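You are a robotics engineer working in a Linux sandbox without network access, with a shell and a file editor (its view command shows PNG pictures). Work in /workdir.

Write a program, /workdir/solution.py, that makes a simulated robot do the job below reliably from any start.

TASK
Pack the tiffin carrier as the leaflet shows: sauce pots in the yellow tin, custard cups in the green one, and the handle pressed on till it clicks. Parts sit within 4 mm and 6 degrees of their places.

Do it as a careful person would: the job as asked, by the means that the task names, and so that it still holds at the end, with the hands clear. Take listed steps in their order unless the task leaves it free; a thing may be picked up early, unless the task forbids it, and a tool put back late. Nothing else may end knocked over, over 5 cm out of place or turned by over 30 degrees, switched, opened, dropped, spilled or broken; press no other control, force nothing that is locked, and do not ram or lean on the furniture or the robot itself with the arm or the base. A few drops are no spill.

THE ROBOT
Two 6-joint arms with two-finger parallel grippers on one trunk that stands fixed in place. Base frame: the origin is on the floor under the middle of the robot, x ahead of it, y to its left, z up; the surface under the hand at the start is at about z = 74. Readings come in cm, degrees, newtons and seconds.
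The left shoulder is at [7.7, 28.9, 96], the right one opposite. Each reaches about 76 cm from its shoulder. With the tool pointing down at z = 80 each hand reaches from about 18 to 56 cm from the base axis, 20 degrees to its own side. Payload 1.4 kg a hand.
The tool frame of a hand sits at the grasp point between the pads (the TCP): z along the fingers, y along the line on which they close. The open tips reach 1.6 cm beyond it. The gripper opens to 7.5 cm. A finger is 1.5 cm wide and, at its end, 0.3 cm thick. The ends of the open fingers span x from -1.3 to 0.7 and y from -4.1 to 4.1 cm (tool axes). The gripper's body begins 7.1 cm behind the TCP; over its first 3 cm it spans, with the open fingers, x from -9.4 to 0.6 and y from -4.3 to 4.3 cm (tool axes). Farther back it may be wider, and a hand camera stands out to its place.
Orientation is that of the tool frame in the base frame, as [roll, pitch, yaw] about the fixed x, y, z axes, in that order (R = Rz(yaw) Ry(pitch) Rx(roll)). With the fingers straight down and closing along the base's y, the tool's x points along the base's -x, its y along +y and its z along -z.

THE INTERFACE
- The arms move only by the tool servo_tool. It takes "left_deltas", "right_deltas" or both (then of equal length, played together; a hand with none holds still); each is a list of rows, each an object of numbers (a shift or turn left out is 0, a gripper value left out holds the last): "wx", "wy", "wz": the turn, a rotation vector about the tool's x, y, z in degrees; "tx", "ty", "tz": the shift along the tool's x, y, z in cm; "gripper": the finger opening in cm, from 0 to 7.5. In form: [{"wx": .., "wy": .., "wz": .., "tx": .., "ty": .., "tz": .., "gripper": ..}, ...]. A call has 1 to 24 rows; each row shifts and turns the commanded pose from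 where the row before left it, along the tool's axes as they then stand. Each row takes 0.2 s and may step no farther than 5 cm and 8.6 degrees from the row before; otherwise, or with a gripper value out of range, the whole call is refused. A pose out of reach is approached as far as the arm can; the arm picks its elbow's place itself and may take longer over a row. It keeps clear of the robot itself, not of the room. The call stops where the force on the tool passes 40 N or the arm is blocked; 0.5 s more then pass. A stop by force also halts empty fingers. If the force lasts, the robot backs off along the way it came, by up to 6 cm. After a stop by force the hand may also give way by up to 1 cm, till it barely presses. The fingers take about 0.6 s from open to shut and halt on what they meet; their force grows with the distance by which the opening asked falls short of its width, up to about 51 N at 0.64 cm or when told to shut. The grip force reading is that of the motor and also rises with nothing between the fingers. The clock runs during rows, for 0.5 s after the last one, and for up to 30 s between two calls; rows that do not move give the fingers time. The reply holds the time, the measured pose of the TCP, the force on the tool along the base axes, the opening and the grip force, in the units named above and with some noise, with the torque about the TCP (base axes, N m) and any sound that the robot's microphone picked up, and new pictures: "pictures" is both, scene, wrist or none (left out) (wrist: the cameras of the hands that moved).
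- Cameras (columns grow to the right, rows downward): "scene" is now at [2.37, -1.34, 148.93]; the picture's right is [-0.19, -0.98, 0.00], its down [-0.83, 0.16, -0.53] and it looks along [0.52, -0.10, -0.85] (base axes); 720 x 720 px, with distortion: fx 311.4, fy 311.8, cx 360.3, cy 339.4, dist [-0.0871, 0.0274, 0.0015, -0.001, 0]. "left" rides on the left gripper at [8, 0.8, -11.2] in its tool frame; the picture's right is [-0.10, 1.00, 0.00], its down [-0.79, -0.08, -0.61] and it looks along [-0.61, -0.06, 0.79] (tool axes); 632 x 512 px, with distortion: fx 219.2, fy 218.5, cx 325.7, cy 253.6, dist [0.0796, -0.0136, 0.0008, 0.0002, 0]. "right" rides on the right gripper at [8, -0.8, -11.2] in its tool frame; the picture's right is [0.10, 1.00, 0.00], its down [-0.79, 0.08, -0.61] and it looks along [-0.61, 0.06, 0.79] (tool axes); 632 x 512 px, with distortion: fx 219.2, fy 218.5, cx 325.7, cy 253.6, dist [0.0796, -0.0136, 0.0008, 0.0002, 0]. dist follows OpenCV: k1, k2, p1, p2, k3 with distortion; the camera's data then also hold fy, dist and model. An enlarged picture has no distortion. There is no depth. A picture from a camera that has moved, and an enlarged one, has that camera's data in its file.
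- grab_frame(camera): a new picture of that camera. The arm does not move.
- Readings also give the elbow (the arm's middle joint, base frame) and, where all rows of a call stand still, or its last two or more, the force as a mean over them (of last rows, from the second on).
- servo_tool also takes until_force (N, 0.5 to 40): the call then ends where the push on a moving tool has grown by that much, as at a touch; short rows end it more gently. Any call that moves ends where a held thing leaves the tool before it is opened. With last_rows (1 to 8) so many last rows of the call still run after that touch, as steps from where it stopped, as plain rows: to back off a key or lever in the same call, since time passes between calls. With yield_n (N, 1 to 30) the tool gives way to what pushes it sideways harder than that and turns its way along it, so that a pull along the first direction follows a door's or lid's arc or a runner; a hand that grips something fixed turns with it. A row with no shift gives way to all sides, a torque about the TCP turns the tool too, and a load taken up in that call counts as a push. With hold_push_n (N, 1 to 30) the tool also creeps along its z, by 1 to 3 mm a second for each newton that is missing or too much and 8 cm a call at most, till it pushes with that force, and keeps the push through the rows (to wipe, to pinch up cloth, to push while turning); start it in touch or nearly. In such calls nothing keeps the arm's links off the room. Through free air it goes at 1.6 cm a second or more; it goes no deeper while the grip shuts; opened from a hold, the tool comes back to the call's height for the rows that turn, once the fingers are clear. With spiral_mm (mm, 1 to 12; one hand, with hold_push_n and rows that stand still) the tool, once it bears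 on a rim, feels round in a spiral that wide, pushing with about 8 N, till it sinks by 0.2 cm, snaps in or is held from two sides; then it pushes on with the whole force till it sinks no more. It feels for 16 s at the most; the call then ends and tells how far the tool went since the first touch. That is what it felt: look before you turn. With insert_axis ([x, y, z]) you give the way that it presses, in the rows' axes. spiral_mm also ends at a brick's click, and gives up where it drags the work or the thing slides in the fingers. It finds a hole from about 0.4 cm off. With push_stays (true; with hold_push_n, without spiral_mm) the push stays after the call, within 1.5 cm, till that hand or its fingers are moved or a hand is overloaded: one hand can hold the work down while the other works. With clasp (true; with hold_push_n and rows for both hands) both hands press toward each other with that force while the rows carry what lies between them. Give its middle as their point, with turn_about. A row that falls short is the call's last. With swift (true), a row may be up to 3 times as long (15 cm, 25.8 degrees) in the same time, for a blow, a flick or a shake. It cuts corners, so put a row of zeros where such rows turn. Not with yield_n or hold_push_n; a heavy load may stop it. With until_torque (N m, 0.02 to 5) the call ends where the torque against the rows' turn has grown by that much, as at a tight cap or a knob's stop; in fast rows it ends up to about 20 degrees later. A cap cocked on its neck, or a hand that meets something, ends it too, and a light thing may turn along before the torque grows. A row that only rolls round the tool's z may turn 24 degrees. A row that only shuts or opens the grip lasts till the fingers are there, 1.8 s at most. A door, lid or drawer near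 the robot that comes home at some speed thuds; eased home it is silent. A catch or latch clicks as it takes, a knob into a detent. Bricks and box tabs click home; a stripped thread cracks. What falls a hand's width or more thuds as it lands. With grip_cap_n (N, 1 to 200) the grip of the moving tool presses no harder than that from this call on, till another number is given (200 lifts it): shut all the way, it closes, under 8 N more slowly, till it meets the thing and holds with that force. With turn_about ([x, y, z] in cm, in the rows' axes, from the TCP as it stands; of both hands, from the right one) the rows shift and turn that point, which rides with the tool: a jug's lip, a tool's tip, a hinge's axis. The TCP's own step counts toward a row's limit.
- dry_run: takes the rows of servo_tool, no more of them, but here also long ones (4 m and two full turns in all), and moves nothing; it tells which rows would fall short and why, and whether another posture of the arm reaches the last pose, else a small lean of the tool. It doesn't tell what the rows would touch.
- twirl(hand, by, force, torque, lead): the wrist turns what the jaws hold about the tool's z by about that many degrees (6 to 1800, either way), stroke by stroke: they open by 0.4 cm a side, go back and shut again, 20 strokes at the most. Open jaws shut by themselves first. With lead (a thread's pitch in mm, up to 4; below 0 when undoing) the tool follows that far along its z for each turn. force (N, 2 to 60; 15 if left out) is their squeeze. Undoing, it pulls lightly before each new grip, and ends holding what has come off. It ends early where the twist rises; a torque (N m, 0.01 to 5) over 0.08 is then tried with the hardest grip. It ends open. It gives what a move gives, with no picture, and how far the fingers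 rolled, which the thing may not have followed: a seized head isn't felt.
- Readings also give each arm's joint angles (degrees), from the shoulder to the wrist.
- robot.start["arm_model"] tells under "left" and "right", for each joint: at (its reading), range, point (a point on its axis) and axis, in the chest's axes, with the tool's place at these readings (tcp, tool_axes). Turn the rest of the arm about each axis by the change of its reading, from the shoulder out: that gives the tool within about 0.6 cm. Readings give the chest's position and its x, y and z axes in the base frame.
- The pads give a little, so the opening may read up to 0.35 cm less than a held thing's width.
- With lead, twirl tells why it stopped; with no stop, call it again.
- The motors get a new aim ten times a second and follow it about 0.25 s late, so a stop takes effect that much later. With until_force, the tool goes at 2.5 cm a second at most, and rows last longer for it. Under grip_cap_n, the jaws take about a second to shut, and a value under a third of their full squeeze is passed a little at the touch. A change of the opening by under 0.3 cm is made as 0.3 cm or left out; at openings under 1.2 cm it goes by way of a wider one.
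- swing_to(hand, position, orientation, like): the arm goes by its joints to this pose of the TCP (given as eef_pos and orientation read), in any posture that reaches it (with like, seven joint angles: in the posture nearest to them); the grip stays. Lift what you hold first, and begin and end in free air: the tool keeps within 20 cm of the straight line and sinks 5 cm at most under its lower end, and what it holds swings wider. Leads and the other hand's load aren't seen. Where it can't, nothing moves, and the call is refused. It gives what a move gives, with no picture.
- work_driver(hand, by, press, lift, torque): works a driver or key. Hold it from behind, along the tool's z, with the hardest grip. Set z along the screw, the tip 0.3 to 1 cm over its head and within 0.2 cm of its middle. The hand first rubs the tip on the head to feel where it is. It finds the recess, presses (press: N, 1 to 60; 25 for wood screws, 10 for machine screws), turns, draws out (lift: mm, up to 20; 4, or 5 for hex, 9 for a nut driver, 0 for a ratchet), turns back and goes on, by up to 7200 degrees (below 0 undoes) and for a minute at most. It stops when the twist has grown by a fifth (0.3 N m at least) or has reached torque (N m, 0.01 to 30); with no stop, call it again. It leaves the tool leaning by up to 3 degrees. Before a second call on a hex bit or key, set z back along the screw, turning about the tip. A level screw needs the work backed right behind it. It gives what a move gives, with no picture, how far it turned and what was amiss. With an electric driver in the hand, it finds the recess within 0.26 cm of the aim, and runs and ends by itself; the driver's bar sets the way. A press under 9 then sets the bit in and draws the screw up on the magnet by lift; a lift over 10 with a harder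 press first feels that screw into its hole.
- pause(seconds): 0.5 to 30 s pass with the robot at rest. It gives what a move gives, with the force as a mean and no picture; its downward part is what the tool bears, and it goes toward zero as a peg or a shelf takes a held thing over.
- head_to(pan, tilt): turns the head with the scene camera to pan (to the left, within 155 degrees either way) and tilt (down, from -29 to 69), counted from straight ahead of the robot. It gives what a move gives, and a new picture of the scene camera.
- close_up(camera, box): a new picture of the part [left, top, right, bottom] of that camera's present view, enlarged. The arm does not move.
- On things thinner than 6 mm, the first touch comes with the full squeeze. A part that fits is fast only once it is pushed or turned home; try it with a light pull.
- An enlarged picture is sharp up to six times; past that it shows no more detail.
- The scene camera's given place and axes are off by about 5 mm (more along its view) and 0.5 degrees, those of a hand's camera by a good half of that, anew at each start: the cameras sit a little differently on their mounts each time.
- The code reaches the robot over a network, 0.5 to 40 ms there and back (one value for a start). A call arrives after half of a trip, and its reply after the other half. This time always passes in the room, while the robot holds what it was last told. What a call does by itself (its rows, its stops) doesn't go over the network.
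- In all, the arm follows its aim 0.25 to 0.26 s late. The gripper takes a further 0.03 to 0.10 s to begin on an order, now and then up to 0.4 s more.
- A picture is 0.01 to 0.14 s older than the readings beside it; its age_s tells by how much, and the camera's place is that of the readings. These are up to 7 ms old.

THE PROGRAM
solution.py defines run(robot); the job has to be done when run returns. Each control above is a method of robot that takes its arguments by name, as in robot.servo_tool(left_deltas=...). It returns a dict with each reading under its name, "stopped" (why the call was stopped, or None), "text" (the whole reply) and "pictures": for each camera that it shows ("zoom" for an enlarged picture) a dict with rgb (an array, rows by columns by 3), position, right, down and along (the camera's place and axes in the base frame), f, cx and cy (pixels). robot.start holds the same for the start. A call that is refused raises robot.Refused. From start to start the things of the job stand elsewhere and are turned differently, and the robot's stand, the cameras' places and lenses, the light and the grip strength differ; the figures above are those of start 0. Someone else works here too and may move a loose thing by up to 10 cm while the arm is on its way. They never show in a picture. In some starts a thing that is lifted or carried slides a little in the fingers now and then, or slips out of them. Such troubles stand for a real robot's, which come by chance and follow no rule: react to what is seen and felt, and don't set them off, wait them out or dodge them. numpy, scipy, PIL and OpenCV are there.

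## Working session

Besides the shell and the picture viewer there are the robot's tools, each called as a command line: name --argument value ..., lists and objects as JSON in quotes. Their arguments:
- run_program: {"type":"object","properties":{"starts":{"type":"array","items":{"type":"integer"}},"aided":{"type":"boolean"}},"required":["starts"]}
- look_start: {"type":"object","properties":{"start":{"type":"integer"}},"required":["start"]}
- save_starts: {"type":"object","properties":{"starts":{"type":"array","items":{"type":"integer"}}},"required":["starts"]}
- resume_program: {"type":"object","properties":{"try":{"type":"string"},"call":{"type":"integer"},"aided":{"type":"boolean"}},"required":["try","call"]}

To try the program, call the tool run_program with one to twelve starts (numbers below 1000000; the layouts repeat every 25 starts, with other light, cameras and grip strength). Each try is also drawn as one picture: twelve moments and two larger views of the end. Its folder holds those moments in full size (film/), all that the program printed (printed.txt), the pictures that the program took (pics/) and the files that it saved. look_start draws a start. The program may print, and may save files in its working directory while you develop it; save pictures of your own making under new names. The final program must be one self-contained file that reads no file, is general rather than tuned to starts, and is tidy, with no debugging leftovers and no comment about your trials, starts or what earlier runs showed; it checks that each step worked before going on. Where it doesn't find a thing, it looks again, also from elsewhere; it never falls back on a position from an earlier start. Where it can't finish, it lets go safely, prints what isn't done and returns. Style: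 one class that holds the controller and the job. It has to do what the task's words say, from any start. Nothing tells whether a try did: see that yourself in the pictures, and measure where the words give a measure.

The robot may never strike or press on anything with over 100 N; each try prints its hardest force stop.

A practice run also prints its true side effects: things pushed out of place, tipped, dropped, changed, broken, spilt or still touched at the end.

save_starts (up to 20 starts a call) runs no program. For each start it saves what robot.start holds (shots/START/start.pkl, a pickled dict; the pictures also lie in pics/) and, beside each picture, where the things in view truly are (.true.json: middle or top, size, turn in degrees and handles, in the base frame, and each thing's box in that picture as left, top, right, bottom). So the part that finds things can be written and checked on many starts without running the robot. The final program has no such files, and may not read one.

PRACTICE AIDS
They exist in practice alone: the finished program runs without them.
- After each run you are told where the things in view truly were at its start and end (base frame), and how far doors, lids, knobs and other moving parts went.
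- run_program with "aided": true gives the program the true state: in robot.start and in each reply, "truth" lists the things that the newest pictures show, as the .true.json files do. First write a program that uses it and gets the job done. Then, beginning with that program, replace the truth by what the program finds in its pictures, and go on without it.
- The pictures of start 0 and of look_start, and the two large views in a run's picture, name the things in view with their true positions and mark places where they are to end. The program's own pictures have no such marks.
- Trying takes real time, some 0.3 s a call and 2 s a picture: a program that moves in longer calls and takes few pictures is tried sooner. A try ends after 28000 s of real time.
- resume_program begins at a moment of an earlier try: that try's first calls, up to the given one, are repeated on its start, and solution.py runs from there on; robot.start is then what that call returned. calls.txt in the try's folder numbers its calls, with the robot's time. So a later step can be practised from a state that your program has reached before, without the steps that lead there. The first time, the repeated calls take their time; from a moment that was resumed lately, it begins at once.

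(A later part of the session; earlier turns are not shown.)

```bash
cd /workdir; cat src/5_seeing.py
```

```text
    # ------------------------------------------------------------ looking

    def close_up(self, camera, box):
        return self.robot.close_up(camera=camera, box=[int(edge) for edge in box])["pictures"]["zoom"]

    def camera_pose(self, camera):
        if camera in SIDE:
            return self.tool(camera) @ self.arms[camera]["mount"]
        return self.levelling @ picture_pose(self.lenses["scene"])

    def view(self, camera, points, margin):
        """A close-up that shows these world points and a margin around them."""
        lens, place = self.lenses[camera], self.camera_pose(camera)
        seen = apply(inv(place), points)
        size = np.array(lens["rgb"].shape[1::-1])
        uv = np.clip(pixels(lens, np.c_[np.clip(seen[:, :2] / seen[:, 2:], -1.4, 1.4), np.ones(len(seen))]), 0, size)
        span = uv.max(0) - uv.min(0) + 2 * margin * lens["f"] / np.median(seen[:, 2])
        half = size * np.clip((span / size).max(), 1 / 4 if camera in SIDE else 1 / 6, 0.95) / 2
        middle = np.clip((uv.min(0) + uv.max(0)) / 2, half, size - half)
        return view_of(self.close_up(camera, np.r_[middle - half, middle + half]), place)

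    def table_view(self):
        """The whole table as the scene camera sees it."""
        corners = [[x, y, self.table + z] for x, z in ((19, 0), (74, 8), (55, 22)) for y in (-68, -10, 52)]
        uv = pixels(self.lenses["scene"], apply(inv(self.camera_pose("scene")), np.array(corners)))
        size = self.lenses["scene"]["rgb"].shape[1]
        low, high = np.maximum(uv.min(0), 0), np.minimum(uv.max(0), size - 1)
        side = int(high[1] - low[1])
        lefts = np.linspace(low[0], high[0] - side, math.ceil((high[0] - low[0]) / side))
        pictures = [self.close_up("scene", [left, low[1], left + side, low[1] + side]) for left in lefts]
        return view_of(stitch(pictures), self.camera_pose("scene"))

    def blockers(self, name):
        """Whatever may hide the named thing."""
        found = [(self.body(hand, self.reply[hand + "_opening"]), self.tool(hand)) for hand in SIDE]
        found += [(self.shapes["link"], link) for hand in SIDE for link in link_poses(hand, self.read_joints(hand))]
        found += [(self.model(other), place) for other, place in self.standing(name)]
        if self.held and self.held["name"] != name:
            found.append((self.model(self.held["name"]), self.held_pose()))
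        return found

    def held_pose(self):
        return self.tool(self.held["hand"]) @ self.held["hold"]

    def match(self, view, name, guess, spread, radius):
        """The best fit of a thing within a radius of a guess: pose, quality and information."""
        model, blockers = self.model(name), self.blockers(name)
        middle = apply(guess, model["centre"])
        ray = unit(middle - view["camera"][:3, 3])
        scale = view["f"] / norm(middle - view["camera"][:3, 3])
        wide = int(np.clip(0.5 * radius * scale, 7, 22))
        reaches = [reach for reach in (22, 15, 10, 7) if reach <= wide] + [5, 3, 3]
        best = fit(view, model, guess, spread, blockers, reaches)
        for depth in (0, -0.5 * radius, 0.5 * radius):
            if best[1] > 0.8:
                break
            start = slide(view, model, shift(depth * ray) @ guess, radius, blockers)
            best = max(best, fit(view, model, guess, spread, blockers, reaches, start), key=lambda found: found[1])
        return best

    def calibrate_camera(self, hand):
        """Finds how a hand's camera sits on its mount, from the outline of the fingers."""
        arm = self.arms[hand]
        for opening in (4.0, 6.0, 2.5):
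            self.set_opening(hand, opening)
            fingers = finger_outline(self.reply[hand + "_opening"])
            view = view_of(self.close_up(hand, [205, 175, 445, 369]), arm["mount"])
            start = slide(view, fingers, np.eye(4), 0.8)
            place, quality, _ = fit(view, fingers, np.eye(4), [0.3] * 3 + [0.2] * 3, start=start)
            if quality > 0.5:
                arm["mount"] = inv(place) @ arm["mount"]
                return

    def learn(self, hand, miss, information, point):
        """Updates a hand's joint errors from how far off it was seen to be at a world point (a Kalman step)."""
        arm, q = self.arms[hand], self.read_joints(hand)
        if arm["seen at"] is not None:
            moved = norm(q - arm["seen at"])
            drift = min(moved, 0.15) + min(0.012 * moved, 0.8)
            arm["covariance"] = arm["covariance"] + np.diag([drift] * 6 + [drift / 6] * 3) ** 2
        arm["seen at"] = q
        jacobian = np.c_[self.jacobian(hand, apply(inv(self.tool(hand)), point)), np.eye(6, 3)]
        floor = np.diag([0.04] * 3 + [0.3] * 3) ** 2
        information = np.linalg.solve(np.eye(6) + information / 6 @ floor, information / 6)
        arm["covariance"] = inv(inv(arm["covariance"]) + jacobian.T @ information @ jacobian)
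        arm["error"] = arm["error"] + arm["covariance"] @ jacobian.T @ information @ miss

    def sight(self, hand, name, radius, view=None):
        """Finds a standing thing with a hand's camera and learns from it where the hand truly is."""
        model, place = self.model(name), self.places[name]
        view = view or self.view(hand, apply(place, model["cloud"]), radius)
        seen, quality, information = self.match(view, name, place, [radius] * 3 + [2 * radius] * 3, radius)
        miss = change(seen, place, model["centre"])
        if quality < 0.55 or norm(miss[:3]) > 1.5 * radius:
            return False
        self.learn(hand, miss, information, apply(place, model["centre"]))
        return True

    def check_hold(self):
        """Measures how the held part lies in the fingers; the old measure stands unless a new one fits better."""
        hand, name = self.held["hand"], self.held["name"]
        view = self.view(hand, apply(self.held_pose(), self.model(name)["cloud"]), 2.0)
        seen, quality = self.held_pose(), 0.0
        if self.held["measured"]:
            quality = fit(view, self.model(name), seen, [0.003] * 3 + [0.03] * 3, self.blockers(name), (3, 3))[1]
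        for enough, spread, radius in ((0.75, [0.7] * 3 + [5] * 3, 1.2), (0.6, [1.5] * 3 + [12] * 3, 2.5)):
            if quality < enough:
                slid = self.match(view, name, self.held_pose(), spread, radius)
                seen, quality = slid[:2] if slid[1] > quality + 0.08 else (seen, quality)
        if quality < 0.42:
            raise RuntimeError(f"the {name} does not lie in the fingers as it should")
        self.held.update(hold=inv(self.tool(hand)) @ seen, measured=True)

    def sight_held(self, view):
        """Finds the held part in a scene view and learns from it where the hand truly is."""
        name, expected = self.held["name"], self.held_pose()
        centre = self.model(name)["centre"]
        seen, quality, information = self.match(view, name, expected, [0.7] * 3 + [2] * 3, 1.2)
        if quality > 0.55:
            self.learn(self.held["hand"], change(expected, seen, centre), information, apply(expected, centre))
        return quality > 0.55

    # ------------------------------------------------------------ surveying the table

    def on_plane(self, view, point, height):
        """Where the ray from the view's camera through a point meets a height above the table."""
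        eye = view["camera"][:3, 3]
        return eye + (point - eye) * (self.table + height - eye[2]) / (point[..., 2:] - eye[2])

    def top_view(self, view):
        """The view laid out on the table's plane, with each pixel's colour against the table's."""
        grid = np.stack(np.meshgrid(np.arange(16, 82, 0.15), np.arange(-80, 62, 0.15), [self.table],
                                    indexing="ij"), -1)[:, :, 0]
        uv = pixels(view, apply(inv(view["camera"]), grid))
        shown = ((uv > 0) & (uv < view["image"].shape[1::-1])).all(-1)
        image = sample(view["image"], uv)
        middle = shown & (abs(grid[..., 0] - 46) < 16) & (abs(grid[..., 1] + 5) < 50)
        wood = np.median(image[middle if middle.any() else shown], axis=0)
        return {"grid": grid, "image": image, "wood": wood, "tint": self.tint(image, wood), "shown": shown}

    @staticmethod
    def tint(rgb, wood):
        """Red over green, green over blue and brightness, as logarithms and against the table's."""
        ratio = np.log((rgb + 8) / (wood + 8))
        return np.stack([ratio[..., 0] - ratio[..., 1], ratio[..., 1] - ratio[..., 2], ratio.mean(-1)], -1)

    def unexplained(self, view, top):
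        """The pixels of a top view that show none of the known things."""
        free = top["shown"].astype(np.uint8)
        for name, place in self.standing("peg board"):
            for piece in self.model(name)["pieces"]:
                cells = (self.on_plane(view, apply(place, piece), 0) - top["grid"][0, 0])[:, 1::-1] / 0.15
                hull = cv2.convexHull(np.round(cells).astype(np.int32))
                cv2.fillConvexPoly(free, hull, 0)
                cv2.polylines(free, [hull], True, 0, 7)
        return free > 0

    def looks_like(self, view, top, name, place):
        """Whether the colour of a round thing at a pose is that of the named one."""
        if name == "frame" and self.packed:
            return True
        if name in TINS:
            swatch = hoops(5.52, (2, 3, 4))
        else:
            swatch = hoops(*{"frame": (4, [0.56]), "lid": (4, [1.0]), "pot": (1.3, [2.9]), "cup": (1.3, [2.7])}[KIND[name]])
        points = apply(place, swatch)
        points = points[in_sight(view, points, [(self.model(name), place)] + self.blockers(name))]
        if len(points) < 5:
            return False
        rgb = sample(view["image"], pixels(view, apply(inv(view["camera"]), points))[None])[0]
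        red, yellow, bright = np.median(self.tint(rgb, top["wood"]), axis=0)
        if name in TINS:
            return name == ("yellow tin" if yellow > 0.27 and red > -0.3 else "green tin" if yellow > -0.12 else "blue tin")
        return red > 0.15 if KIND[name] == "pot" else red < -0.1 and bright > 0.2

    def resting_fit(self, view, name, guess, reaches=(10, 7, 5, 3, 3)):
        guess, spread = shift([*guess[:2, 3], self.table]) @ turn(Z, yaw(guess)), [1, 1, 0.05, 0.1, 0.1, 10]
        return fit(view, self.model(name), guess, spread, self.blockers(name), reaches)[:2]

    def find_round(self, view, top, names, radius, count):
        """Looks for round things standing on the table, among the circles of a radius in the top view."""
        tops = {"frame": 0.55, "rice tin": 4.9, "tin": 4.9, "lid": 0.87, "pot": 2.9, "cup": 2.7}
        tops["frame"] = max([0.55] + [place[2, 3] + tops[KIND[name]] for name, place in self.packed.items()
                                      if name in (*TINS, "lid")])
        free = cv2.dilate(self.unexplained(view, top).astype(np.uint8), np.ones((15, 15), np.uint8))
        score = circle_score(top["image"], radius / 0.15) * free
        for cell in peaks(score, radius / 0.15, count):
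            found = []
            for name in (name for name in names if name not in self.places):
                model, height = self.model(name), tops[KIND[name]]
                guess = shift(self.on_plane(view, top["grid"][cell], height) - Z * height)
                if len(model["turns"]) == 2:
                    guess = max((guess @ turn(Z, angle) for angle in range(0, 360 if self.packed else 180, 4)),
                                key=lambda place: agreement(view, model, place))
                place, quality = self.resting_fit(view, name, guess)
                if quality > 0.62 and self.looks_like(view, top, name, place):
                    found.append((quality, name, place))
            if found:
                _, name, place = max(found, key=lambda entry: entry[0])
                self.places[name] = place

    @staticmethod
    def templates(evidence, top, strokes, width, angles):
        """The likeliest poses on the table's plane of a figure, drawn in strokes of a width, in the evidence."""
        evidence, scores = cv2.resize(evidence.astype(np.float32), None, fx=0.5, fy=0.5), []
        for angle in angles:
            figure = np.zeros((81, 81), np.float32)
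            for stroke in strokes:
                cells = apply(turn(Z, angle), np.c_[stroke, np.zeros(len(stroke))])[:, 1::-1] / 0.3 + 40
                cv2.polylines(figure, [np.round(cells).astype(np.int32)], False, 1, round(width / 0.3))
            figure = cv2.GaussianBlur(figure, (0, 0), 1) - cv2.GaussianBlur(figure, (0, 0), 3 + width)
            scores.append(cv2.filter2D(evidence, -1, figure, borderType=cv2.BORDER_CONSTANT))
        best = np.argmax(scores, axis=0)
        return [shift(top["grid"][2 * row, 2 * column]) @ turn(Z, angles[best[row, column]])
                for row, column in peaks(np.max(scores, axis=0), 20, 4)]

    def on_table(self, top):
        return (top["grid"][..., :2] > self.table_edge + 0.5).all(-1)

    def find_handle(self, view, top):
        """Looks for the handle by its bright metal, lying on its side or standing."""
        pale, bright = (cv2.morphologyEx(channel, cv2.MORPH_TOPHAT, np.ones((15, 15), np.uint8))
                        for channel in (-top["tint"][..., 0], top["tint"][..., 2]))
        metal = np.clip(pale - 0.05, 0, 0.2) * np.clip(bright - 0.1, 0, 0.5) * (top["tint"][..., 0] < -0.1)
        metal *= self.unexplained(view, top) & self.on_table(top) & ~self.wide_pale(view, top)
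        strokes = [[(-7.7, 0), (7.7, 0)]] + [[(6.8 * s, 0), (6.8 * s, 1.3)] for s in (-1, 1)]
        strokes += [[(5.7 * s, 0), (5.7 * s, -2.8), (4.3 * s, -3.3)] for s in (-1, 1)]
        model, blockers, best = self.model("handle"), self.blockers("handle"), (None, 0.5)
        for spot in self.templates(metal, top, strokes, 0.6, range(0, 360, 5)):
            for flip, roll, height in ((0, 90, 1.0), (0, 90, 1.8), (180, 90, 1.4), (0, 0, 2.0)):
                bar = pose(spot[:3, :3], self.on_plane(view, spot[:3, 3], height + 0.4) - 0.4 * Z)
                guess = bar @ turn(Z, flip) @ turn(X, roll) @ shift(-1.5 * Z)
                found = fit(view, model, guess, [1, 1, 0.5, 5, 5, 8], blockers, start=slide(view, model, guess, 1.2, blockers))
                best = max(best, found[:2], key=lambda entry: entry[1])
        if best[0] is not None:
            self.places["handle"] = self.lying_fit(view, best[0])[0]

    def lying_fit(self, view, guess):
        """Fits the handle, which may lean on other things but cannot reach below the table."""
        model = self.model("handle")
        place, quality, _ = fit(view, model, guess, [1, 1, 0.3, 5, 5, 8], self.blockers("handle"))
        points = apply(place, model["cloud"])
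        lowest = points[points[:, 2].argmin()]
        return shift(self.on_plane(view, lowest, max(lowest[2] - self.table, 0)) - lowest) @ place, quality

    def find_board(self, view, top):
        """Looks for the peg board, which is yellower and lighter than the table."""
        evidence = np.clip(top["tint"][..., 1] + 0.4 * top["tint"][..., 2], -0.1, 0.4) * (top["tint"][..., 0] > -0.15)
        evidence *= self.unexplained(view, top) & self.on_table(top)
        found = [self.resting_fit(view, "peg board", pose(spot[:3, :3], self.on_plane(view, spot[:3, 3], 1) - Z))
                 for spot in self.templates(evidence, top, [[(-6.5, 0), (6.5, 0)]], 4.5, range(0, 180, 5))]
        place, quality = max(found, key=lambda entry: entry[1])
        if quality > 0.62:
            self.places["peg board"] = place

    def wide_pale(self, view, top):
        """The pixels of wide pale surfaces that are none of the parts: the leaflet, the floor and the walls."""
        pale = (top["tint"][..., 0] < -0.15) & (top["tint"][..., 2] > 0.35) & self.unexplained(view, top)
        pale = cv2.morphologyEx(pale.astype(np.uint8), cv2.MORPH_CLOSE, np.ones((5, 5), np.uint8))
        _, labels, stats, _ = cv2.connectedComponentsWithStats(pale)
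        return cv2.dilate(((stats[labels, cv2.CC_STAT_AREA] > 2500) & (labels > 0)).astype(np.uint8), np.ones((5, 5))) > 0

    def find_room(self, view, top):
        """Finds the table's near and right edges, and the foot of the leaflet that stands behind the parts."""
        xs, ys = top["grid"][:, 0, 0], top["grid"][0, :, 1]
        inside = np.min([place[:2, 3] - 2 for _, place in self.standing()] + [[33, -52]], axis=0)
        profiles = np.median(top["tint"][:, abs(ys + 10) < 55], axis=1), np.median(top["tint"][xs > 32], axis=0)
        for axis, (along, tint) in enumerate(zip((xs[:-6], ys[:-6]), profiles)):
            step = abs(tint[:-6] - tint[6:]) @ [2, 2, 1]
            self.table_edge[axis] = along[(step > 0.25) & (along < inside[axis])].max(initial=along[0])
        pale = self.wide_pale(view, top) & (top["grid"][..., 0] > 55) & self.on_table(top)
        feet = np.array([top["grid"][pale[:, column].argmax(), column] for column in range(0, pale.shape[1], 7)
                         if pale[:, column].any()]).reshape(-1, 3)
        self.backdrop = np.vstack([feet + [0.3 * z, 0, z] for z in np.arange(0, 26, 1.5)])

    def level(self):
        """Takes the tilt out of the scene camera's pose and finds the table's height, from the standing parts."""
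        found = []
        for name in ("frame", *TINS):
            if name in self.places:
                view = self.view("scene", apply(self.places[name], self.model(name)["cloud"]), 1.0)
                place, quality, _ = self.match(view, name, self.places[name], [1.5] * 3 + [1] * 3, 1.0)
                if quality > 0.7:
                    found.append(place)
        if len(found) > 1:
            up = unit(np.median([place[:3, 2] for place in found], axis=0))
            eye = self.camera_pose("scene")[:3, 3]
            self.levelling = shift(eye) @ turn(np.cross(up, Z), math.degrees(1)) @ shift(-eye)
            self.table = np.median([(self.levelling @ place)[2, 3] for place in found])

    def detect(self, view):
        """Looks in a view for the things whose places are not known."""
        top = self.top_view(view)
        for kinds, radius, count in ((("frame", "rice tin", "tin", "lid"), 5.53, 7), (("pot", "cup"), 2.16, 12)):
            names = [name for name in self.missing() if KIND[name] in kinds]
            if names:
                self.find_round(view, top, names, radius, count)
        if not len(self.backdrop):
            self.find_room(view, top)
        if "handle" in self.missing():
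            self.find_handle(view, top)
        if "peg board" in self.missing():
            self.find_board(view, top)

    def missing(self):
        return [name for name in KIND if name not in self.places and name not in self.packed]
```

```bash
cd /workdir; cat src/6_planning.py; cat dev/spy.py
```

```text
    # ------------------------------------------------------------ choosing grasps and places

    def slots(self, name):
        """The poses, against the frame, where a part belongs."""
        if name == "lid":
            return [shift([*self.packed["green tin"][:2, 3], SEATS[name]])]
        if name in SEATS:
            return [shift(Z * SEATS[name])]
        slots = [self.packed[HOLDER[KIND[name]]] @ shift([s * SLOT_X, 0, TIN_FLOOR]) for s in (-1, 1)]
        others = [*self.packed.values(), *(inv(self.places["frame"]) @ place for _, place in self.standing(name))]
        return [slot for slot in slots if all(norm((slot - other)[:3, 3]) > 1.5 for other in others)]

    def stances(self, name, spot):
        """The poses in which a part may be left on a spot of the table; the handle lies on its side."""
        if name == "handle":
            lying = shift(0.9 * Z) @ turn(X, 88) @ shift(-2.9 * Z)
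            return [shift(spot) @ turn(Z, angle) @ lying for angle in range(0, 360, 45)]
        return [shift(spot) @ turn(Z, angle) for angle in range(0, 180, 30 if len(self.model(name)["turns"]) == 2 else 180)]

    def at_frame(self, name, place):
        """Whether a part at this pose is on, in or over the frame."""
        return name != "frame" and "frame" in self.places and norm((place - self.places["frame"])[:2, 3]) < 5.0

    def rise(self, name, place):
        """How far a part has to go straight up from a place before it is free."""
        if not self.at_frame(name, place):
            return 1.5 if name == "frame" else 3.0
        top = ROD_TOP
        if KIND[name] in HOLDER:
            top = max([0] + [self.packed[tin][2, 3] + TIN_RIM for tin in TINS if tin in self.packed])
        return max(1.5, self.table + top + 1.2 - place[2, 3])

    def depth(self, name, place, tool, back):
        """How far a tool has to draw back along a direction before its fingertips are clear of a part."""
        return max(0, (apply(place, self.model(name)["cloud"]) @ back).max() - apply(tool, 1.6 * Z) @ back)

    def strain(self, hand, tool):
        """A cost that grows as a pose takes the arm near its limits."""
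        q = self.joints(hand, tool)
        if q is None:
            return math.inf
        slack, room = np.minimum(q - JOINT_MIN, JOINT_MAX - q), self.own_gap(hand, q)
        if slack.min() < 2.5 or room < 0.8:
            return math.inf
        twist = ((q[4] - 90) / 60) ** 2 + (q[5] / 170) ** 2
        limits = 2 * (np.maximum(1 - slack / [10, 10, 35, 12, 25, 16], 0) ** 2).sum()
        return limits + twist + (max(STRETCHED - q[2], 0) / 8) ** 2 + max(2.5 - room, 0) ** 2

    def access(self, hand, name, place, grasp, cloud):
        """How to get at a part at a place with a grasp: cost, the fingers' opening and the direction to draw back."""
        tool, rise = place @ grasp["tool"], self.rise(name, place)
        best, least_gap = {"cost": math.inf}, (-0.1 if self.held or self.at_frame(name, place) else 0.25) - self.daring
        strain = max(self.strain(hand, shift(Z * z) @ tool) for z in (-0.5, 0, rise))
        if strain == math.inf:
            return best
        if self.held:
            strain += abs(self.joints(hand, tool) - self.read_joints(hand))[4:].sum() / 150
        own = apply(place, self.model(name)["cloud"])
        for play, penalty in ((grasp["play"], 0), (grasp["play"] / 2, 5 if self.held else 0.8)):
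            body = self.body(hand, grasp["width"] + 2 * play)
            floor, wall = self.room_gaps(body, tool)
            if floor < least_gap - 0.1 or wall < 1 or penalty + strain > best["cost"]:
                break
            lifted = min(gap(body, shift(Z * z) @ tool, cloud) for z in np.linspace(0, rise, 2 + int(rise / 2.5)))
            for back in (Z, -tool[:3, 2]) if lifted > least_gap else ():
                way = [shift(back * d) @ tool for d in np.linspace(0, self.depth(name, place, tool, back) + 2.5, 4)]
                tight = min(lifted, *(gap(body, step, cloud) for step in way[1:]))
                if tight > least_gap and min(gap(body, step, own) for step in way[:-1]) > min(least_gap, 0.1):
                    cost = (max(strain, self.strain(hand, way[-1])) + 2 * max(1.8 - tight, 0) ** 2
                            + 8 * max(0.5 - tight, 0) + 4 * max(0.5 - floor, 0) + penalty + grasp["cost"] / 2)
                    if cost < best["cost"]:
                        best = {"cost": cost, "place": place, "opening": grasp["width"] + 2 * play, "back": back}
        return best

    def options(self, hand, name, places, grasp_list):
        """For each grasp that works at one of the places, by its index, the best access."""
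        found, cloud = {}, self.cloud(name)
        for index, grasp in grasp_list.items():
            best = min((self.access(hand, name, place @ turn(Z, angle), grasp, cloud)
                        for place in places for angle in self.model(name)["turns"]), key=lambda entry: entry["cost"])
            if best["cost"] < math.inf:
                found[index] = best
        return found

    def free_spots(self, name, preference):
        """Points of the table where a part has room, with their costs, the cheapest first."""
        others = self.cloud(name)
        others = others[others[:, 2] < self.table + 8, :2]
        radius = norm(self.model(name)["cloud"][:, :2], axis=1).max()
        spots = []
        for x, y in itertools.product(np.arange(self.table_edge[0] + radius + 4, 56, 2), np.arange(-46, 30, 2.0)):
            room = norm(others - [x, y], axis=1).min() - radius
            if room > 0.5:
                spots.append((preference(np.array([x, y, self.table])) + max(5 - room, 0) ** 2 / 6, x, y))
        return [(cost, np.array([x, y, self.table])) for cost, x, y in sorted(spots)]

    def plan(self, name, goals):
        """The cheapest way to bring a part to one of the goals: hand, grasp, how it is taken, and where it is left.

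        Where no one grasp serves both ends well, the part is first left on a free spot of the table.
        """
        grasp_list = dict(enumerate(grasps(KIND[name])))
        taking = {hand: self.options(hand, name, [self.places[name]], grasp_list) for hand in SIDE}
        leaving = {hand: self.options(hand, name, goals, grasp_list) for hand in SIDE}

        def cheapest(first, second):
            return min(((first[hand][index]["cost"] + second[hand][index]["cost"]
                         + self.attempts.count((name, hand, index)), hand, index) for hand in SIDE
                        for index in first[hand] if index in second[hand]), default=(math.inf, None, None))

        least, hand, index = cheapest(taking, leaving)
        best = hand, index, goals
        ends = sum(min((way["cost"] for hand in SIDE for way in found[hand].values()), default=math.inf)
                   for found in (taking, leaving))
        if least > ends + REGRASP_COST + 1:
            spots = self.free_spots(name, lambda spot: sum(max(norm((spot - shoulder(hand))[:2]) - 42, 0) ** 2 / 80
                                                           for hand in SIDE if taking[hand] or hand == "right"))
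            for spot_cost, place in ((cost, place) for cost, spot in spots[:40:4] for place in self.stances(name, spot)):
                if ends + spot_cost + REGRASP_COST + 0.5 > least:
                    break
                there = {hand: self.options(hand, name, [place], {index: grasp_list[index] for index in grasp_list
                                                                  if index in taking[hand] or index in leaving[hand]})
                         for hand in SIDE}
                cost, hand, index = cheapest(taking, there)
                cost += cheapest(there, leaving)[0] + spot_cost + REGRASP_COST
                if cost < least:
                    least, best = cost, (hand, index, [place])
        if least == math.inf:
            self.daring = min(self.daring + 0.2, 0.4)
            raise RuntimeError(f"no grasp brings the {name} to its place")
        hand, index, goals = best
        self.attempts.append((name, hand, index))
        return hand, grasp_list[index], taking[hand][index], goals

    def pressing_grasp(self):
        """The hand, grasp and access with which a push down on the resting handle bends the wrist least."""
        place, cloud, found = self.places["handle"], self.cloud("handle"), []
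        for hand, roll, tilt, angle in itertools.product(SIDE, range(-15, 16, 5), (0, 8, 15), (0, 180)):
            grasp = handle_grasp(roll, tilt)
            way = self.access(hand, "handle", place @ turn(Z, angle), grasp, cloud)
            if way["cost"] < math.inf:
                levers = self.jacobian(hand, np.zeros(3), self.joints(hand, way["place"] @ grasp["tool"]))[2, 3:]
                found.append((way["cost"] + 20 * norm(levers) + self.attempts.count(("press", hand)), hand, grasp, way))
        if not found:
            raise RuntimeError("no hand reaches the handle from above")
        _, hand, grasp, way = min(found, key=lambda entry: entry[0])
        self.attempts.append(("press", hand))
        return hand, grasp, way

    def awkwardness(self, frame):
        """How badly a pose of the frame suits the right arm, which wants it at mid reach with the rods abreast."""
        x, y = (frame[:3, 3] - shoulder("right"))[:2]
        azimuth = math.degrees(math.atan2(y, x))
        askew = (yaw(frame) - azimuth) % 180 - 90
        return ((math.hypot(x, y) - 43) / 3.5) ** 2 + (askew / 16) ** 2 + ((azimuth - 28) / 30) ** 2

    def frame_goals(self):
        """Better poses for the frame, the best first; none if it stands well enough."""
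        here, others = self.places["frame"], self.cloud("frame")
        body = body_of([drum(5.5, 0, 6)] + [drum(1.1, 0, 6, s * ROD_X) for s in (-1, 1)])
        found = []
        for azimuth, reach, askew in itertools.product(range(-10, 60, 2), np.arange(39, 48, 1.0), (-12, -6, 0, 6, 12)):
            spot = shoulder("right") + apply(turn(Z, azimuth), reach * X)
            place = shift([*spot[:2], self.table]) @ turn(Z, azimuth + 90 + askew)
            room = gap(body, place, others)
            if room > 1.2 and spot[0] > self.table_edge[0] + 8:
                found.append((self.awkwardness(place) + (3 - room) ** 2 + norm((place - here)[:2, 3]) / 12, place))
        found.sort(key=lambda entry: entry[0])
        return [place for cost, place in found[:60:6] if cost + 1.0 < self.awkwardness(here)]

"""Debug wrapper: logs what the packer does, compares with the truth, keeps overlays."""
from dbg import *
import traceback, os
class Rob:
    def __init__(s,robot): s.robot=robot;s.start=robot.start;s.Refused=robot.Refused;s.truth=robot.start.get('truth',[]);s.n=0
    def __getattr__(s,k):
        f=getattr(s.robot,k)
        def g(**kw):
            r=f(**kw);s.n+=1
            if r.get('truth'): s.truth=r['truth']
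            for l in r['text'].split('\n'):
                if any(w in l.lower() for w in('sound','click','thud','hear','out of reach')): LOG('   TEXT',l[:200])
            return r
        return g
F=[None]
def LOG(*a):
    if F[0] is None: F[0]=open('log.txt','w')
    print(*a,file=F[0],flush=True)
def rel(name,truth):
    f=[x for x in truth if x['name']=='carrier frame']
    if not f: return ''
    F=np.linalg.inv(t.shift([*f[0]['centre'][:2],74])@t.turn(t.Z,f[0]['yaw']))
    return [(t.apply(F,np.array(x['centre'])).round(2).tolist(),x['tilt']) for x in truth if x['name']==TRUE.get(name,name) and np.linalg.norm(t.apply(F,np.array(x['centre']))[:2])<8]
class Spy(t.TiffinPacker):
    def __init__(s,robot):
        super().__init__(Rob(robot));s.k=0;s.keep=[]
    def L(s,*a): LOG('%3d %5.0fs'%(s.robot.n,s.reply['clock']),*a)
    def match(s,view,name,guess,spread,radius):
        o=super().match(view,name,guess,spread,radius);s.note(view,name,guess,o)
        if o[1]<.62 or name=='handle' or name=='frame' and s.k%3==0:
            import gzip;lite=lambda m:{k:v for k,v in m.items() if k in('solids','bowls','centre','size')}
            pickle.dump((dict(image=cv2.imencode('.png',view['image'].round().astype(np.uint8))[1],**{k:view[k] for k in('camera','f','cx','cy')}),name,s.model(name),guess,spread,radius,[(lite(m),p) for m,p in s.blockers(name)],o),gzip.open('m%03d.pkz'%s.k,'wb',1))
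        return o
    def note(s,view,name,guess,o):
        s.k+=1;cam='scene' if view['camera'][2,3]>140 else 'hand'
        s.L('  fit#%d %s %s q%.2f d'%(s.k,cam,name,o[1]),t.change(guess,o[0],s.model(name)['centre']).round(2),versus(s,name,o[0],s.robot.truth)[len(name):] if cam=='scene' else '')
        bl=s.blockers(name)
        cv2.imwrite('f%03d.jpg'%s.k,overlay(view,[(s.model(name),o[0],bl,(255,0,255))])[...,::-1])
        if name.split()[-1] in getattr(s,'KEEP',()): pickle.dump((dict(image=cv2.imencode('.png',view['image'].round().astype(np.uint8))[1],**{k:view[k] for k in('camera','f','cx','cy')}),name,guess,o,[(None,p) for m,p in bl],s.robot.truth),open('f%03d.pkl'%s.k,'wb'))
    def refit_frame(s,view):
        g=s.places['frame'];o=s.resting_fit(view,'frame',g);s.note(view,'frame',g,o);return super().refit_frame(view)
    def report(s,e): s.L('TROUBLE',e);s.dump('trouble')
    def follow(s,hand,path,**o):
        a=s.arms[hand];b=(a['aim'].copy(),a['way'].copy(),s.read_joints(hand))
        try: super().follow(hand,path,**o)
        finally: s.keep.append((s.robot.n,hand,s.held and s.held['name'],len(path),b,np.array(path),(a['aim'].copy(),a['way'].copy(),s.read_joints(hand))))
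    def learn(s,hand,*a):
        super().learn(hand,*a);s.L('     err',hand[0],s.arms[hand]['error'].round(1))
    def settle(s,hand,end,tol,*a):
        n=s.robot.n;b=t.change(s.tool(hand),end);super().settle(hand,end,tol,*a);s.L('  settle',s.robot.n-n,'from',b.round(2),'to',t.change(s.tool(hand),end).round(2),'fr',s.arms[hand]['friction'].round(1))
    def go_straight(s,hand,end,step=1.0,**o):
        super().go_straight(hand,end,step,**o)
        if step!=1.5: s.L('  straight rest',t.change(s.tool(hand),end).round(2),'open',s.reply[hand+'_opening'],'grip',s.reply[hand+'_finger_force'])
    def travel(s,hand,end,*a):
        t0=time.time();super().travel(hand,end,*a);s.L('  travel',hand,end[:3,3].round(1),'rest',t.change(s.tool(hand),end).round(1),'q',s.read_joints(hand).round(0))
    def dump(s,tag,*extra):
        d={k:v for k,v in s.__dict__.items() if k not in('robot','shapes','bodies','keep')};d['reply']={k:v for k,v in s.reply.items() if k!='pictures'}
        d['lenses']={k:dict(v,rgb=np.zeros_like(v['rgb'][...,:1],dtype=bool)) for k,v in s.lenses.items()}
        import gzip;pickle.dump((d,extra),gzip.open('s%03d_%s.pkz'%(s.robot.n,tag.replace(' ','_')),'wb'))
    def plan(s,name,goals):
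        s.dump(name,name,goals);t0=time.process_time();o=super().plan(name,goals);tool=o[2]['place']@o[1]['tool']
        s.L('PLAN',name,o[0],'grasp',o[1]['tool'][:3,3].round(1),'lean %.0f'%(180-t.lean(tool)),'direct' if o[3] is goals else 'relay',o[3][0][:3,3].round(1),'yaw %.0f'%t.yaw(o[3][0]),'cost %.1f %.1fs'%(o[2]['cost'],time.process_time()-t0));return o
    def survey(s):
        super().survey();s.L('SURVEY missing',s.missing(),'table %.2f'%s.table,'; '.join(versus(s,n,w,s.robot.truth) for n,w in s.standing() if n in('frame','handle')))
    def find_in_frame(s,view,name):
        o=super().find_in_frame(view,name);s.lean=None if o is None else t.lean(s.packed[name]);return o
    def verify(s,view,name):
        super().verify(view,name)
        s.L('PACKED' if name in s.packed else 'NOT PACKED',name,t.change(np.eye(4),s.packed[name] if name in s.packed else t.inv(s.places['frame'])@s.places.get(name,s.places['frame']))[:3].round(2),'lean %.1f'%s.lean,'true',rel(name,s.robot.truth))
    def aim(s,hand,aims,**o):
        super().aim(hand,aims,**o)
        if getattr(s,'pressing',0): s.L('  push',s.tool(hand)[:3,3].round(2),'lead',(s.arms[hand]['aim']-s.read_joints(hand)).round(1),'F',s.reply[hand+'_contact_force'],s.reply[hand+'_wrist_torque'])
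    def press(s):
        s.dump('press');s.L('PRESS');s.pressing=1
        try: super().press()
        finally: s.pressing=0
    def search(s,name): s.L('SEARCH',name);s.dump('search');super().search(name)
def run(robot,cls=Spy):
    p=cls(robot)
    try: p.run()
    except Exception: LOG(traceback.format_exc());print(traceback.format_exc()[-300:])
    pickle.dump(p.keep,open('moves.pkl','wb'));print('packed',len(p.packed))
```

```bash
cd /workdir; cat src/7_job.py; cat dev/ed.py; cat sm ctx
```

```text
    # ------------------------------------------------------------ handling the parts

    def look_poses(self, hand, point, heights):
        """Clear tool poses from which a hand's camera sees a point of the table."""
        way, cloud = point - shoulder(hand), self.cloud()
        heading = math.degrees(math.atan2(way[1], way[0]))
        for tilt, height in itertools.product((5, 20, 35), heights):
            tool = shift(point) @ pinch(0, 0, 0, heading, tilt) @ shift(-height * Z)
            body = self.body(hand, self.arms[hand]["opening"])
            if self.strain(hand, tool) < 1.2 and min(gap(body, tool, cloud), *self.room_gaps(body, tool)) >= 3:
                yield tool

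    def meet(self, hand):
        """Before a hand's first grasp, learns its errors from a look at a large part, from a safe height."""
        if self.arms[hand]["seen at"] is not None:
            return
        self.calibrate_camera(hand)
        large = [(norm(place[:3, 3] - shoulder(hand)) + 15 * (name not in TINS), name)
                 for name, place in self.standing() if name in (*TINS, "frame", "lid")]
        for _, name in sorted(large):
            tool = next(self.look_poses(hand, self.places[name][:3, 3], (15, 20, 26)), None)
            if tool is not None:
                self.travel(hand, tool, 3.0)
                if self.sight(hand, name, 4.0):
                    return
        raise RuntimeError(f"the {hand} hand's camera finds none of the parts")

    def search(self, name):
        """Looks with the hands' cameras for a thing that the scene camera does not see, first behind the frame."""
        spots = [np.array([x, y, self.table]) for x in (56, 34) for y in (-22, 2, -46, 26)]
        if "frame" in self.places:
            spots.insert(0, self.places["frame"][:3, 3] + 11 * X)
        for spot in spots:
            hand = "left" if spot[1] > 0 else "right"
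            tool = next(self.look_poses(hand, spot, (26, 21, 16)), None)
            if tool is None:
                continue
            self.park("right" if hand == "left" else "left")
            self.meet(hand)
            self.travel(hand, tool, 3.0)
            self.detect(self.view(hand, spot + hoops(14, [0]), 1.0))
            if name in self.places:
                self.park(hand)
                return
        raise RuntimeError(f"the {name} is nowhere to be seen")

    def reach_for(self, hand, name, tool, way):
        """Puts the open fingers around a part, guided by the hand's camera."""
        back = way["back"]
        clear = self.depth(name, way["place"], tool, back)
        self.set_opening(hand, way["opening"])
        self.travel(hand, shift(back * (clear + 2.5)) @ tool)
        inside = self.at_frame(name, way["place"])
        for distance, radius in ((clear + 0.5, 1.5), (0.4, 0.8)):
            if not (self.sight(hand, name, radius) or inside and self.sight(hand, "frame", radius)):
                if not inside:
                    del self.places[name]
                raise RuntimeError(f"the {name} is not where it was")
            if radius > 1:
                self.settle(hand, shift(back * distance) @ tool, 0.25)
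            else:
                self.go_straight(hand, shift(back * distance) @ tool, 0.6)
        self.sight(hand, name, 0.8)
        self.settle(hand, tool, 0.2)
        if norm(change(self.tool(hand), tool)[:3]) > 0.7:
            raise RuntimeError(f"the fingers do not come to rest around the {name}")

    def take(self, hand, name, grasp, way):
        """Grips a part, lifts it free and measures how it lies in the fingers."""
        place = way["place"]
        self.reach_for(hand, name, place @ grasp["tool"], way)
        self.sounds = ""
        self.held = {"hand": hand, "name": name, "grasp": grasp, "hold": inv(self.tool(hand)) @ place, "measured": False}
        del self.places[name]
        self.servo(hand, [{"gripper": 0}, {}, {}], grip_cap_n=grasp["force"])
        self.arms[hand]["opening"] = self.reply[hand + "_opening"]
        self.go_straight(hand, shift(Z * self.rise(name, place)) @ self.tool(hand), 0.5)
        self.check_hold()

    def frame_view(self):
        points = apply(self.places["frame"], self.model("frame")["cloud"])
        if self.held:
            points = np.vstack([points, apply(self.held_pose(), self.model(self.held["name"])["cloud"])])
        return self.view("scene", points, 1.5)

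    def refit_frame(self, view):
        place, quality = self.resting_fit(view, "frame", self.places["frame"])
        if quality > 0.5:
            self.places["frame"] = place
        return quality > 0.5

    def align(self, slot, tolerance):
        """Brings the held part to a pose against the frame, watched by the scene camera and the hand's."""
        hand, name = self.held["hand"], self.held["name"]
        ends = np.array([[s * self.model(name)["size"], 0, 0] for s in (-0.8, 0.8)])
        for attempt in range(8):
            scene = self.frame_view()
            found = self.refit_frame(scene)
            self.check_hold()
            if not self.sight(hand, "frame", 0.8) and not found:
                raise RuntimeError("the frame is not where it was")
            self.sight_held(scene)
            goal = self.places["frame"] @ slot
            tool = goal @ inv(self.held["hold"])
            if gap(self.body(hand, self.arms[hand]["opening"]), tool, self.cloud()) < -0.2:
                raise RuntimeError(f"the {name} has slid too far in the fingers")
            miss = apply(goal, ends) - apply(self.held_pose(), ends)
            if norm(miss * [1, 1, 0.5], axis=1).max() < tolerance * (1 + attempt / 6):
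                return
            self.settle(hand, tool, 0.7 * tolerance)
        raise RuntimeError(f"the {name} does not come into line with its place")

    def let_go(self, way):
        """Opens the fingers and draws them back."""
        hand, name, place = self.held["hand"], self.held["name"], self.held_pose()
        self.places[name], self.held = place, None
        self.set_opening(hand, way["opening"])
        tool = self.tool(hand)
        self.go_straight(hand, shift(way["back"] * (self.depth(name, place, tool, way["back"]) + 2)) @ tool, 0.6)

    def leave(self, goals):
        """Sets the held part down at one of the goals, lets go and draws back."""
        hand, name = self.held["hand"], self.held["name"]
        grasp = dict(self.held["grasp"], tool=inv(self.held["hold"]))
        way = self.options(hand, name, goals, {0: grasp}).get(0)
        if way is None:
            raise RuntimeError(f"the {name} lies too askew in the fingers to be put in its place")
        goal = way["place"]
        rise = self.rise(name, goal)
        self.travel(hand, shift(Z * rise) @ goal @ grasp["tool"], 1.2 if name == "frame" else 2.5)
        if self.at_frame(name, goal):
            slot = inv(self.places["frame"]) @ goal
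            self.align(shift(Z * rise) @ slot, 0.35)
            threaded = ROD_TOP + 0.4 - LUG_BOTTOM * (name in TINS) - slot[2, 3]
            self.align(shift(Z * {"pot": 0.15, "cup": 0.15, "lid": 0.9}.get(KIND[name], threaded)) @ slot, 0.12)
            goal, self.daring = self.places["frame"] @ slot, 0.0
        else:
            with contextlib.suppress(RuntimeError):
                self.check_hold()
            self.settle(hand, shift(Z * 0.8) @ goal @ inv(self.held["hold"]), 0.25)
        if name in SEATS or not self.at_frame(name, goal):
            self.go_straight(hand, goal @ inv(self.held["hold"]), 0.4)
        self.let_go(way)

    def carry(self, name, goals):
        """Moves a part to one of the goals or, on its way there, to a free spot."""
        hand, grasp, way, goals = self.plan(name, goals)
        self.meet(hand)
        self.take(hand, name, grasp, way)
        self.leave(goals)

    def put_aside(self):
        """Sets the held part down on the nearest free spot of the table."""
        hand, name, here = self.held["hand"], self.held["name"], self.held_pose()
        if self.at_frame(name, here):
            self.go_straight(hand, shift(Z * self.rise(name, here)) @ self.tool(hand), 0.6)
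        try:
            self.check_hold()
        except RuntimeError:
            if self.reply[hand + "_opening"] < 0.4 * self.held["grasp"]["width"]:
                self.held = None
                return
        spots = self.free_spots(name, lambda spot: norm(spot - here[:3, 3]) / 8)
        goals = [place for _, spot in spots[:24:4] for place in self.stances(name, spot)]
        if name == "handle" and abs(self.held["hold"][2, 2]) > 0.7:
            goals = [shift(spot) @ turn(Z, angle) for _, spot in spots[:24:4] for angle in range(0, 180, 30)]
        self.leave(goals)

    def set_down(self):
        """The last resort for a held part: lowers it until it touches what is under it, and lets go."""
        hand, grasp = self.held["hand"], self.held["grasp"]
        height = apply(self.held_pose(), self.model(self.held["name"])["cloud"])[:, 2].min() - self.table
        with contextlib.suppress(RuntimeError):
            self.go_straight(hand, shift(-height * Z) @ self.tool(hand), 0.5, until_force=12)
        if self.held:
            self.let_go({"opening": grasp["width"] + 2 * grasp["play"], "back": Z})

    def press(self):
        """Grips the resting handle from above and presses it down, harder and harder, until it clicks."""
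        self.unbook("handle")
        hand, grasp, way = self.pressing_grasp()
        self.meet(hand)
        self.reach_for(hand, "handle", way["place"] @ grasp["tool"], way)
        self.servo(hand, [{"gripper": 0}, {}, {}], grip_cap_n=grasp["force"])
        start, rest = self.tool(hand), self.arms[hand]["aim"]
        jacobian = self.jacobian(hand, apply(inv(start) @ way["place"], Z * GRIP_Z))
        try:
            for force in np.arange(4, 31, 3):
                drift = change(start, self.tool(hand))[:2]
                if self.clicked() or norm(drift) > 1.0:
                    break
                push = np.degrees(jacobian[:3].T @ np.r_[-4 * drift, -force]) / STIFFNESS
                self.aim(hand, np.linspace(self.arms[hand]["aim"], rest + push, 4)[1:])
        finally:
            self.aim(hand, np.linspace(self.arms[hand]["aim"], rest, 7)[1:])
            self.set_opening(hand, way["opening"] + 1)
            self.go_straight(hand, shift(4 * way["back"]) @ self.tool(hand), 0.6)
        if not self.clicked():
            raise RuntimeError("the handle did not click")

    def clicked(self):
        return "snap" in self.sounds or "click" in self.sounds

    def clear_hands(self):
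        for way_down in (self.put_aside, self.put_aside, self.set_down):
            if self.held:
                self.attempt(way_down)
        for hand in SIDE:
            self.park(hand)

    # ------------------------------------------------------------ the job

    def survey(self):
        """Brings the places of all things up to date; one that shows nowhere else is taken to be hidden."""
        for name, place in self.standing():
            if self.at_frame(name, place):
                self.book(name, inv(self.places["frame"]) @ place)
        view, hidden_places = self.table_view(), {}
        for name, place in self.standing():
            found, quality = self.lying_fit(view, place) if name == "handle" else self.resting_fit(view, name, place)
            if quality > 0.55:
                self.places[name] = found
                continue
            del self.places[name]
            if name != "frame" or quality > 0.3:
                hidden_places[name] = place
        self.detect(view)
        self.places = {**hidden_places, **self.places}

    def find_in_frame(self, view, name):
        """Looks for a part in and around the places where it belongs, and books it as it lies; returns its slot."""
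        frame, slots = self.places["frame"], self.slots(name)
        for spread, radius, enough in (([0.5, 0.5, 0.04, 3, 3, 5], 1.0, 0.53), ([1.5] * 3 + [12] * 3, 2.5, 0.6)):
            place, quality, _ = max((self.match(view, name, frame @ slot, spread, radius) for slot in slots),
                                    key=lambda found: found[1])
            if quality > enough and self.at_frame(name, place):
                self.book(name, inv(frame) @ place)
                return min(slots, key=lambda slot: norm((self.packed[name] - slot)[:3, 3]))
        return None

    def verify(self, view, name):
        """Measures how a part sits in the frame; one that sits badly no longer counts as packed."""
        self.unbook(name)
        self.refit_frame(view)
        slot = self.find_in_frame(view, name)
        if slot is None:
            del self.places[name]
            raise RuntimeError(f"the {name} is not in the carrier")
        found, tries = self.packed[name], [attempt[0] for attempt in self.attempts]
        offset = change(slot, found, self.model(name)["centre"])[:3]
        strict = name not in SEATS and tries[-1] == name and tries.count(name) <= 3
        fits = norm(offset) < (0.28 if strict else 0.36) and lean(found) < (2 if name in (*TINS, "lid") else 4)
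        if fits or name == "handle" and self.clicked():
            self.book(name, shift(slot[:3, 3] + offset * [1, 1, 0]) @ turn(Z, yaw(found)))
        else:
            self.unbook(name)

    def inspect(self):
        """Checks the uppermost parts in the frame, and whether a lost part has fallen into it."""
        view = self.frame_view()
        for name in self.undone()[:1]:
            if name in self.missing() and any(attempt[0] == name for attempt in self.attempts):
                self.find_in_frame(view, name)
        top = STEPS[max([-1] + [STEPS.index(name) for name in self.packed])]
        for name in [name for name in self.packed if name == top or KIND[name] == KIND[top] in HOLDER]:
            self.verify(view, name)

    def prepare(self):
        """Takes both arms out of the way and finds the table."""
        self.reply = self.robot.head_to(pan=-12, tilt=58)
        self.lenses["scene"] = self.reply["pictures"]["scene"]
        for hand in SIDE:
            top = self.raised(hand, self.tool(hand), max(0.0, self.table + 27 - self.tool(hand)[2, 3]))
            up = self.line(hand, self.tool(hand), top, 2.0)
            self.follow(hand, up + self.sweep(hand, top, self.tool(hand, PARKED)))
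        self.survey()
        self.level()
        self.places = {}

    def undone(self):
        steps = [name for name in STEPS if name not in self.packed]
        return steps or ([] if self.clicked() else ["the handle's click"])

    def advance(self):
        """Looks at how things stand and does the next thing that is to be done."""
        self.clear_hands()
        self.survey()
        if "frame" not in self.places:
            self.search("frame")
        self.inspect()
        if "handle" in self.packed:
            if not self.clicked():
                self.press()
            return
        name = self.undone()[0]
        if name not in self.places:
            self.search(name)
        goals = [] if self.packed or self.at_frame(name, self.places[name]) else self.frame_goals()
        if goals:
            self.carry("frame", goals[:1])
        else:
            self.carry(name, [self.places["frame"] @ slot for slot in self.slots(name)])

    def attempt(self, step):
        """Whether a step went through."""
        try:
            step()
            return True
        except (RuntimeError, self.robot.Refused) as trouble:
            self.report(trouble)
            return False

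    def run(self):
        troubles = 0 if self.attempt(self.prepare) or self.attempt(self.prepare) else math.inf
        for _ in range(60):
            if not self.undone() or troubles > 12:
                break
            troubles += not self.attempt(self.advance)
        self.attempt(self.clear_hands)
        print("Not done: " + ", ".join(self.undone()) if self.undone() else "The tiffin carrier is packed.")

    def report(self, trouble):
        print(f"Trying anew: {trouble}")


def run(robot):
    TiffinPacker(robot).run()
def sub(f,a,b):
    f='/workdir/'+f;s=open(f).read();assert s.count(a)==1,(f,s.count(a),a);open(f,'w').write(s.replace(a,b))
def between(f,a,b,new):
    f='/workdir/'+f;s=open(f).read();i=s.index(a);j=s.index(b,i) if b else len(s);open(f,'w').write(s[:i]+new+s[j:])
G,S,MA,M,V,P,J=['src/%s.py'%n for n in('1_geometry','2_shapes','3_matching','4_motion','5_seeing','6_planning','7_job')]
#!/bin/sh
# sm RUNNUMBER : summary of troubles
for d in runs/$1_start*; do echo "== $d $(grep -c ' PLAN' $d/log.txt) plans $(tail -1 $d/log.txt | cut -c1-11) $(tail -2 $d/printed.txt | head -1)"; grep "NOT PACKED\|TROUBLE\|heard\|SEARCH\|Trace\|Error" $d/log.txt | cut -c1-150 | head -${2:-14}; done
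#!/bin/sh
# ctx RUNDIR FROM TO : log lines between two call numbers
awk -v a=$2 -v b=$3 '($1+0>=a && $1+0<=b) || (/TEXT/ && p) {print; p=1; next} {p=0}' runs/$1/log.txt | grep -v "err [rl]" | sed 's/  */ /g; s/\[ /[/g; s/ fr \[.*//' | cut -c1-140
```

```bash
cd /workdir; cat dev/q1.py; echo ------; cat dev/q2.py; echo -----; cat dev/dbg.py; ls runs | tail -20; ls shots | head -40
```

```text
from dbg import *
from tiffin import *
import glob,gzip
def load(f):
    v,name,model,guess,spread,radius,bl,o=pickle.load(gzip.open(f));v['image']=cv2.imdecode(v['image'],1).astype(np.float32)
    return dict(f=f,view=v,name=name,model=model,guess=guess,spread=spread,radius=radius,bl=bl,o=o)
def reaches_of(c):
    middle=apply(c['guess'],c['model']['centre']);scale=c['view']['f']/norm(middle-c['view']['camera'][:3,3])
    wide=int(np.clip(0.5*c['radius']*scale,7,22));return [r for r in (22,15,10,7) if r<=wide]+[5,3,3],scale
def brute(c,n=40):
    rng=np.random.default_rng(0);R,_=reaches_of(c);best=c['o'];sp=np.minimum(c['spread'],[c['radius']]*3+[99]*3)
    for k in range(n):
        st=changed(best[0] if k%2 else c['guess'],rng.normal(0,sp*(.2 if k%2 else .5)),c['model']['centre'])
        if k%4<2: st=slide(c['view'],c['model'],st,c['radius']*.7,c['bl'])
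        best=max(best,fit(c['view'],c['model'],c['guess'],c['spread'],c['bl'],R,st),key=lambda x:x[1])
    return best
if __name__=='__main__':
    out=[]
    for f in sorted(glob.glob(sys.argv[1]+'/m*.pkz')):
        c=load(f)
        if not 0<c['o'][1]<.66: continue
        t0=time.time();b=brute(c,16);out.append((f,b))
        if b[1]>c['o'][1]+.07: print(f[5:],c['name'],'scene' if c['view']['camera'][2,3]>140 else 'hand','%.2f -> %.2f'%(c['o'][1],b[1]),change(c['o'][0],b[0],c['model']['centre']).round(2),'%.1fs'%(time.time()-t0),flush=True)
    print(len(out));pickle.dump(out,open('/tmp/brute%s.pkl'%sys.argv[2],'wb'))
------
from q1 import *
def search(c,guess,n,stop,near_s,far_s,short):
    v,m,bl,sp0,radius=c['view'],c['model'],c['bl'],c['spread'],c['radius'];R,_=reaches_of(c)
    rng=np.random.default_rng(0);best=fit(v,m,guess,sp0,bl,R);sp=np.array(sp0,float)
    for k in range(n):
        if best[1]>stop: break
        near=k%2
        st=changed(best[0] if near else guess,rng.normal(0,sp*(near_s if near else far_s*(k>0))),m['centre'])
        if k%4<2: st=slide(v,m,st,radius*(.4 if near else 1),bl)
        best=max(best,fit(v,m,guess,sp0,bl,R[-4:] if near and short else R,st),key=lambda x:x[1])
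    return best
if __name__=='__main__':
    fs=sorted(glob.glob('runs/026*/m*.pkz'));C=[]
    for f in fs[::3]:
        c=load(f)
        if c['o'][1]==0: continue
        b=brute(c,16)
        if b[1]>.6: c['true']=b;C.append(c)
    print(len(C))
    V=[(3,.8,0,.3,0),(16,.75,.2,.5,0),(16,.75,.2,.5,1),(16,.75,.1,.4,1),(24,.75,.15,.5,1)]
    for var in V[int(sys.argv[1])::2]:
        rng=np.random.default_rng(1);ok=[];t0=time.time()
        for c in C:
            g=changed(c['true'][0],rng.normal(0,np.array(c['spread'])*.45),c['model']['centre']);b=search(c,g,*var)
            ok.append((b[1]>c['true'][1]-.1,b[1]>.55,norm(change(b[0],c['true'][0],c['model']['centre'])[:3])<.2))
        print(var,np.mean(ok,0).round(2),'%.2fs'%((time.time()-t0)/len(C)),flush=True)
-----
import sys,pickle,time; sys.path.insert(0,'/workdir'); sys.path.insert(0,'/workdir/dev')
import tiffin as t, numpy as np, cv2
from vis import sheet
np.set_printoptions(precision=2,suppress=True,linewidth=200)
TRUE={'frame':'carrier frame','first pot':'sauce pot','second pot':'sauce pot','first cup':'custard cup','second cup':'custard cup','lid':'cream lid','handle':'carrier handle'}
def overlay(view,items,scale=1.0):
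    im=cv2.resize(view['image'].clip(0,255).astype(np.uint8),None,fx=scale,fy=scale,interpolation=cv2.INTER_AREA if scale<1 else cv2.INTER_CUBIC)
    for model,place,bl,col in items:
        _,uv,_,_=t.outline(view,model,place,bl)
        for p in (uv+.5)*scale-.5: cv2.circle(im,(int(p[0]*8),int(p[1]*8)),7,col,-1,cv2.LINE_AA,3)
    return im
def versus(p,name,place,truth):
    c=t.apply(place,p.model(name)['centre']);g=[x for x in truth if x['name']==TRUE.get(name,name)]
    if not g: return '%s %s -'%(name,c.round(1))
    g=min(g,key=lambda x:np.linalg.norm(c-x['centre']))
    return '%s %s'%(name,(c-g['centre']).round(1))+(' %.0f'%((t.yaw(place)-g['yaw']+90)%180-90) if len(p.model(name)['turns'])==2 else '')
import json
def loadpic(f):
    d=json.load(open(f[:-4]+'.json'));d['rgb']=cv2.imread(f)[...,::-1].copy();return d

def state(f):
    import gzip
    class R: start=pickle.load(open('/workdir/shots/4/start.pkl','rb'))
    p=t.TiffinPacker(R);d,extra=pickle.load(gzip.open(f));p.__dict__.update(d);p.book('none',None);return p,extra
020_start4
021_start4
022_start4
023_start0
023_start1
023_start2
023_start7
024_start2
025_start2
025_start3
025_start5
025_start6
025_start8
025_start9
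026_start10
026_start11
026_start12
026_start4
026_start6
026_start9
0
1
10
11
12
2
3
4
5
6
7
8
9
```

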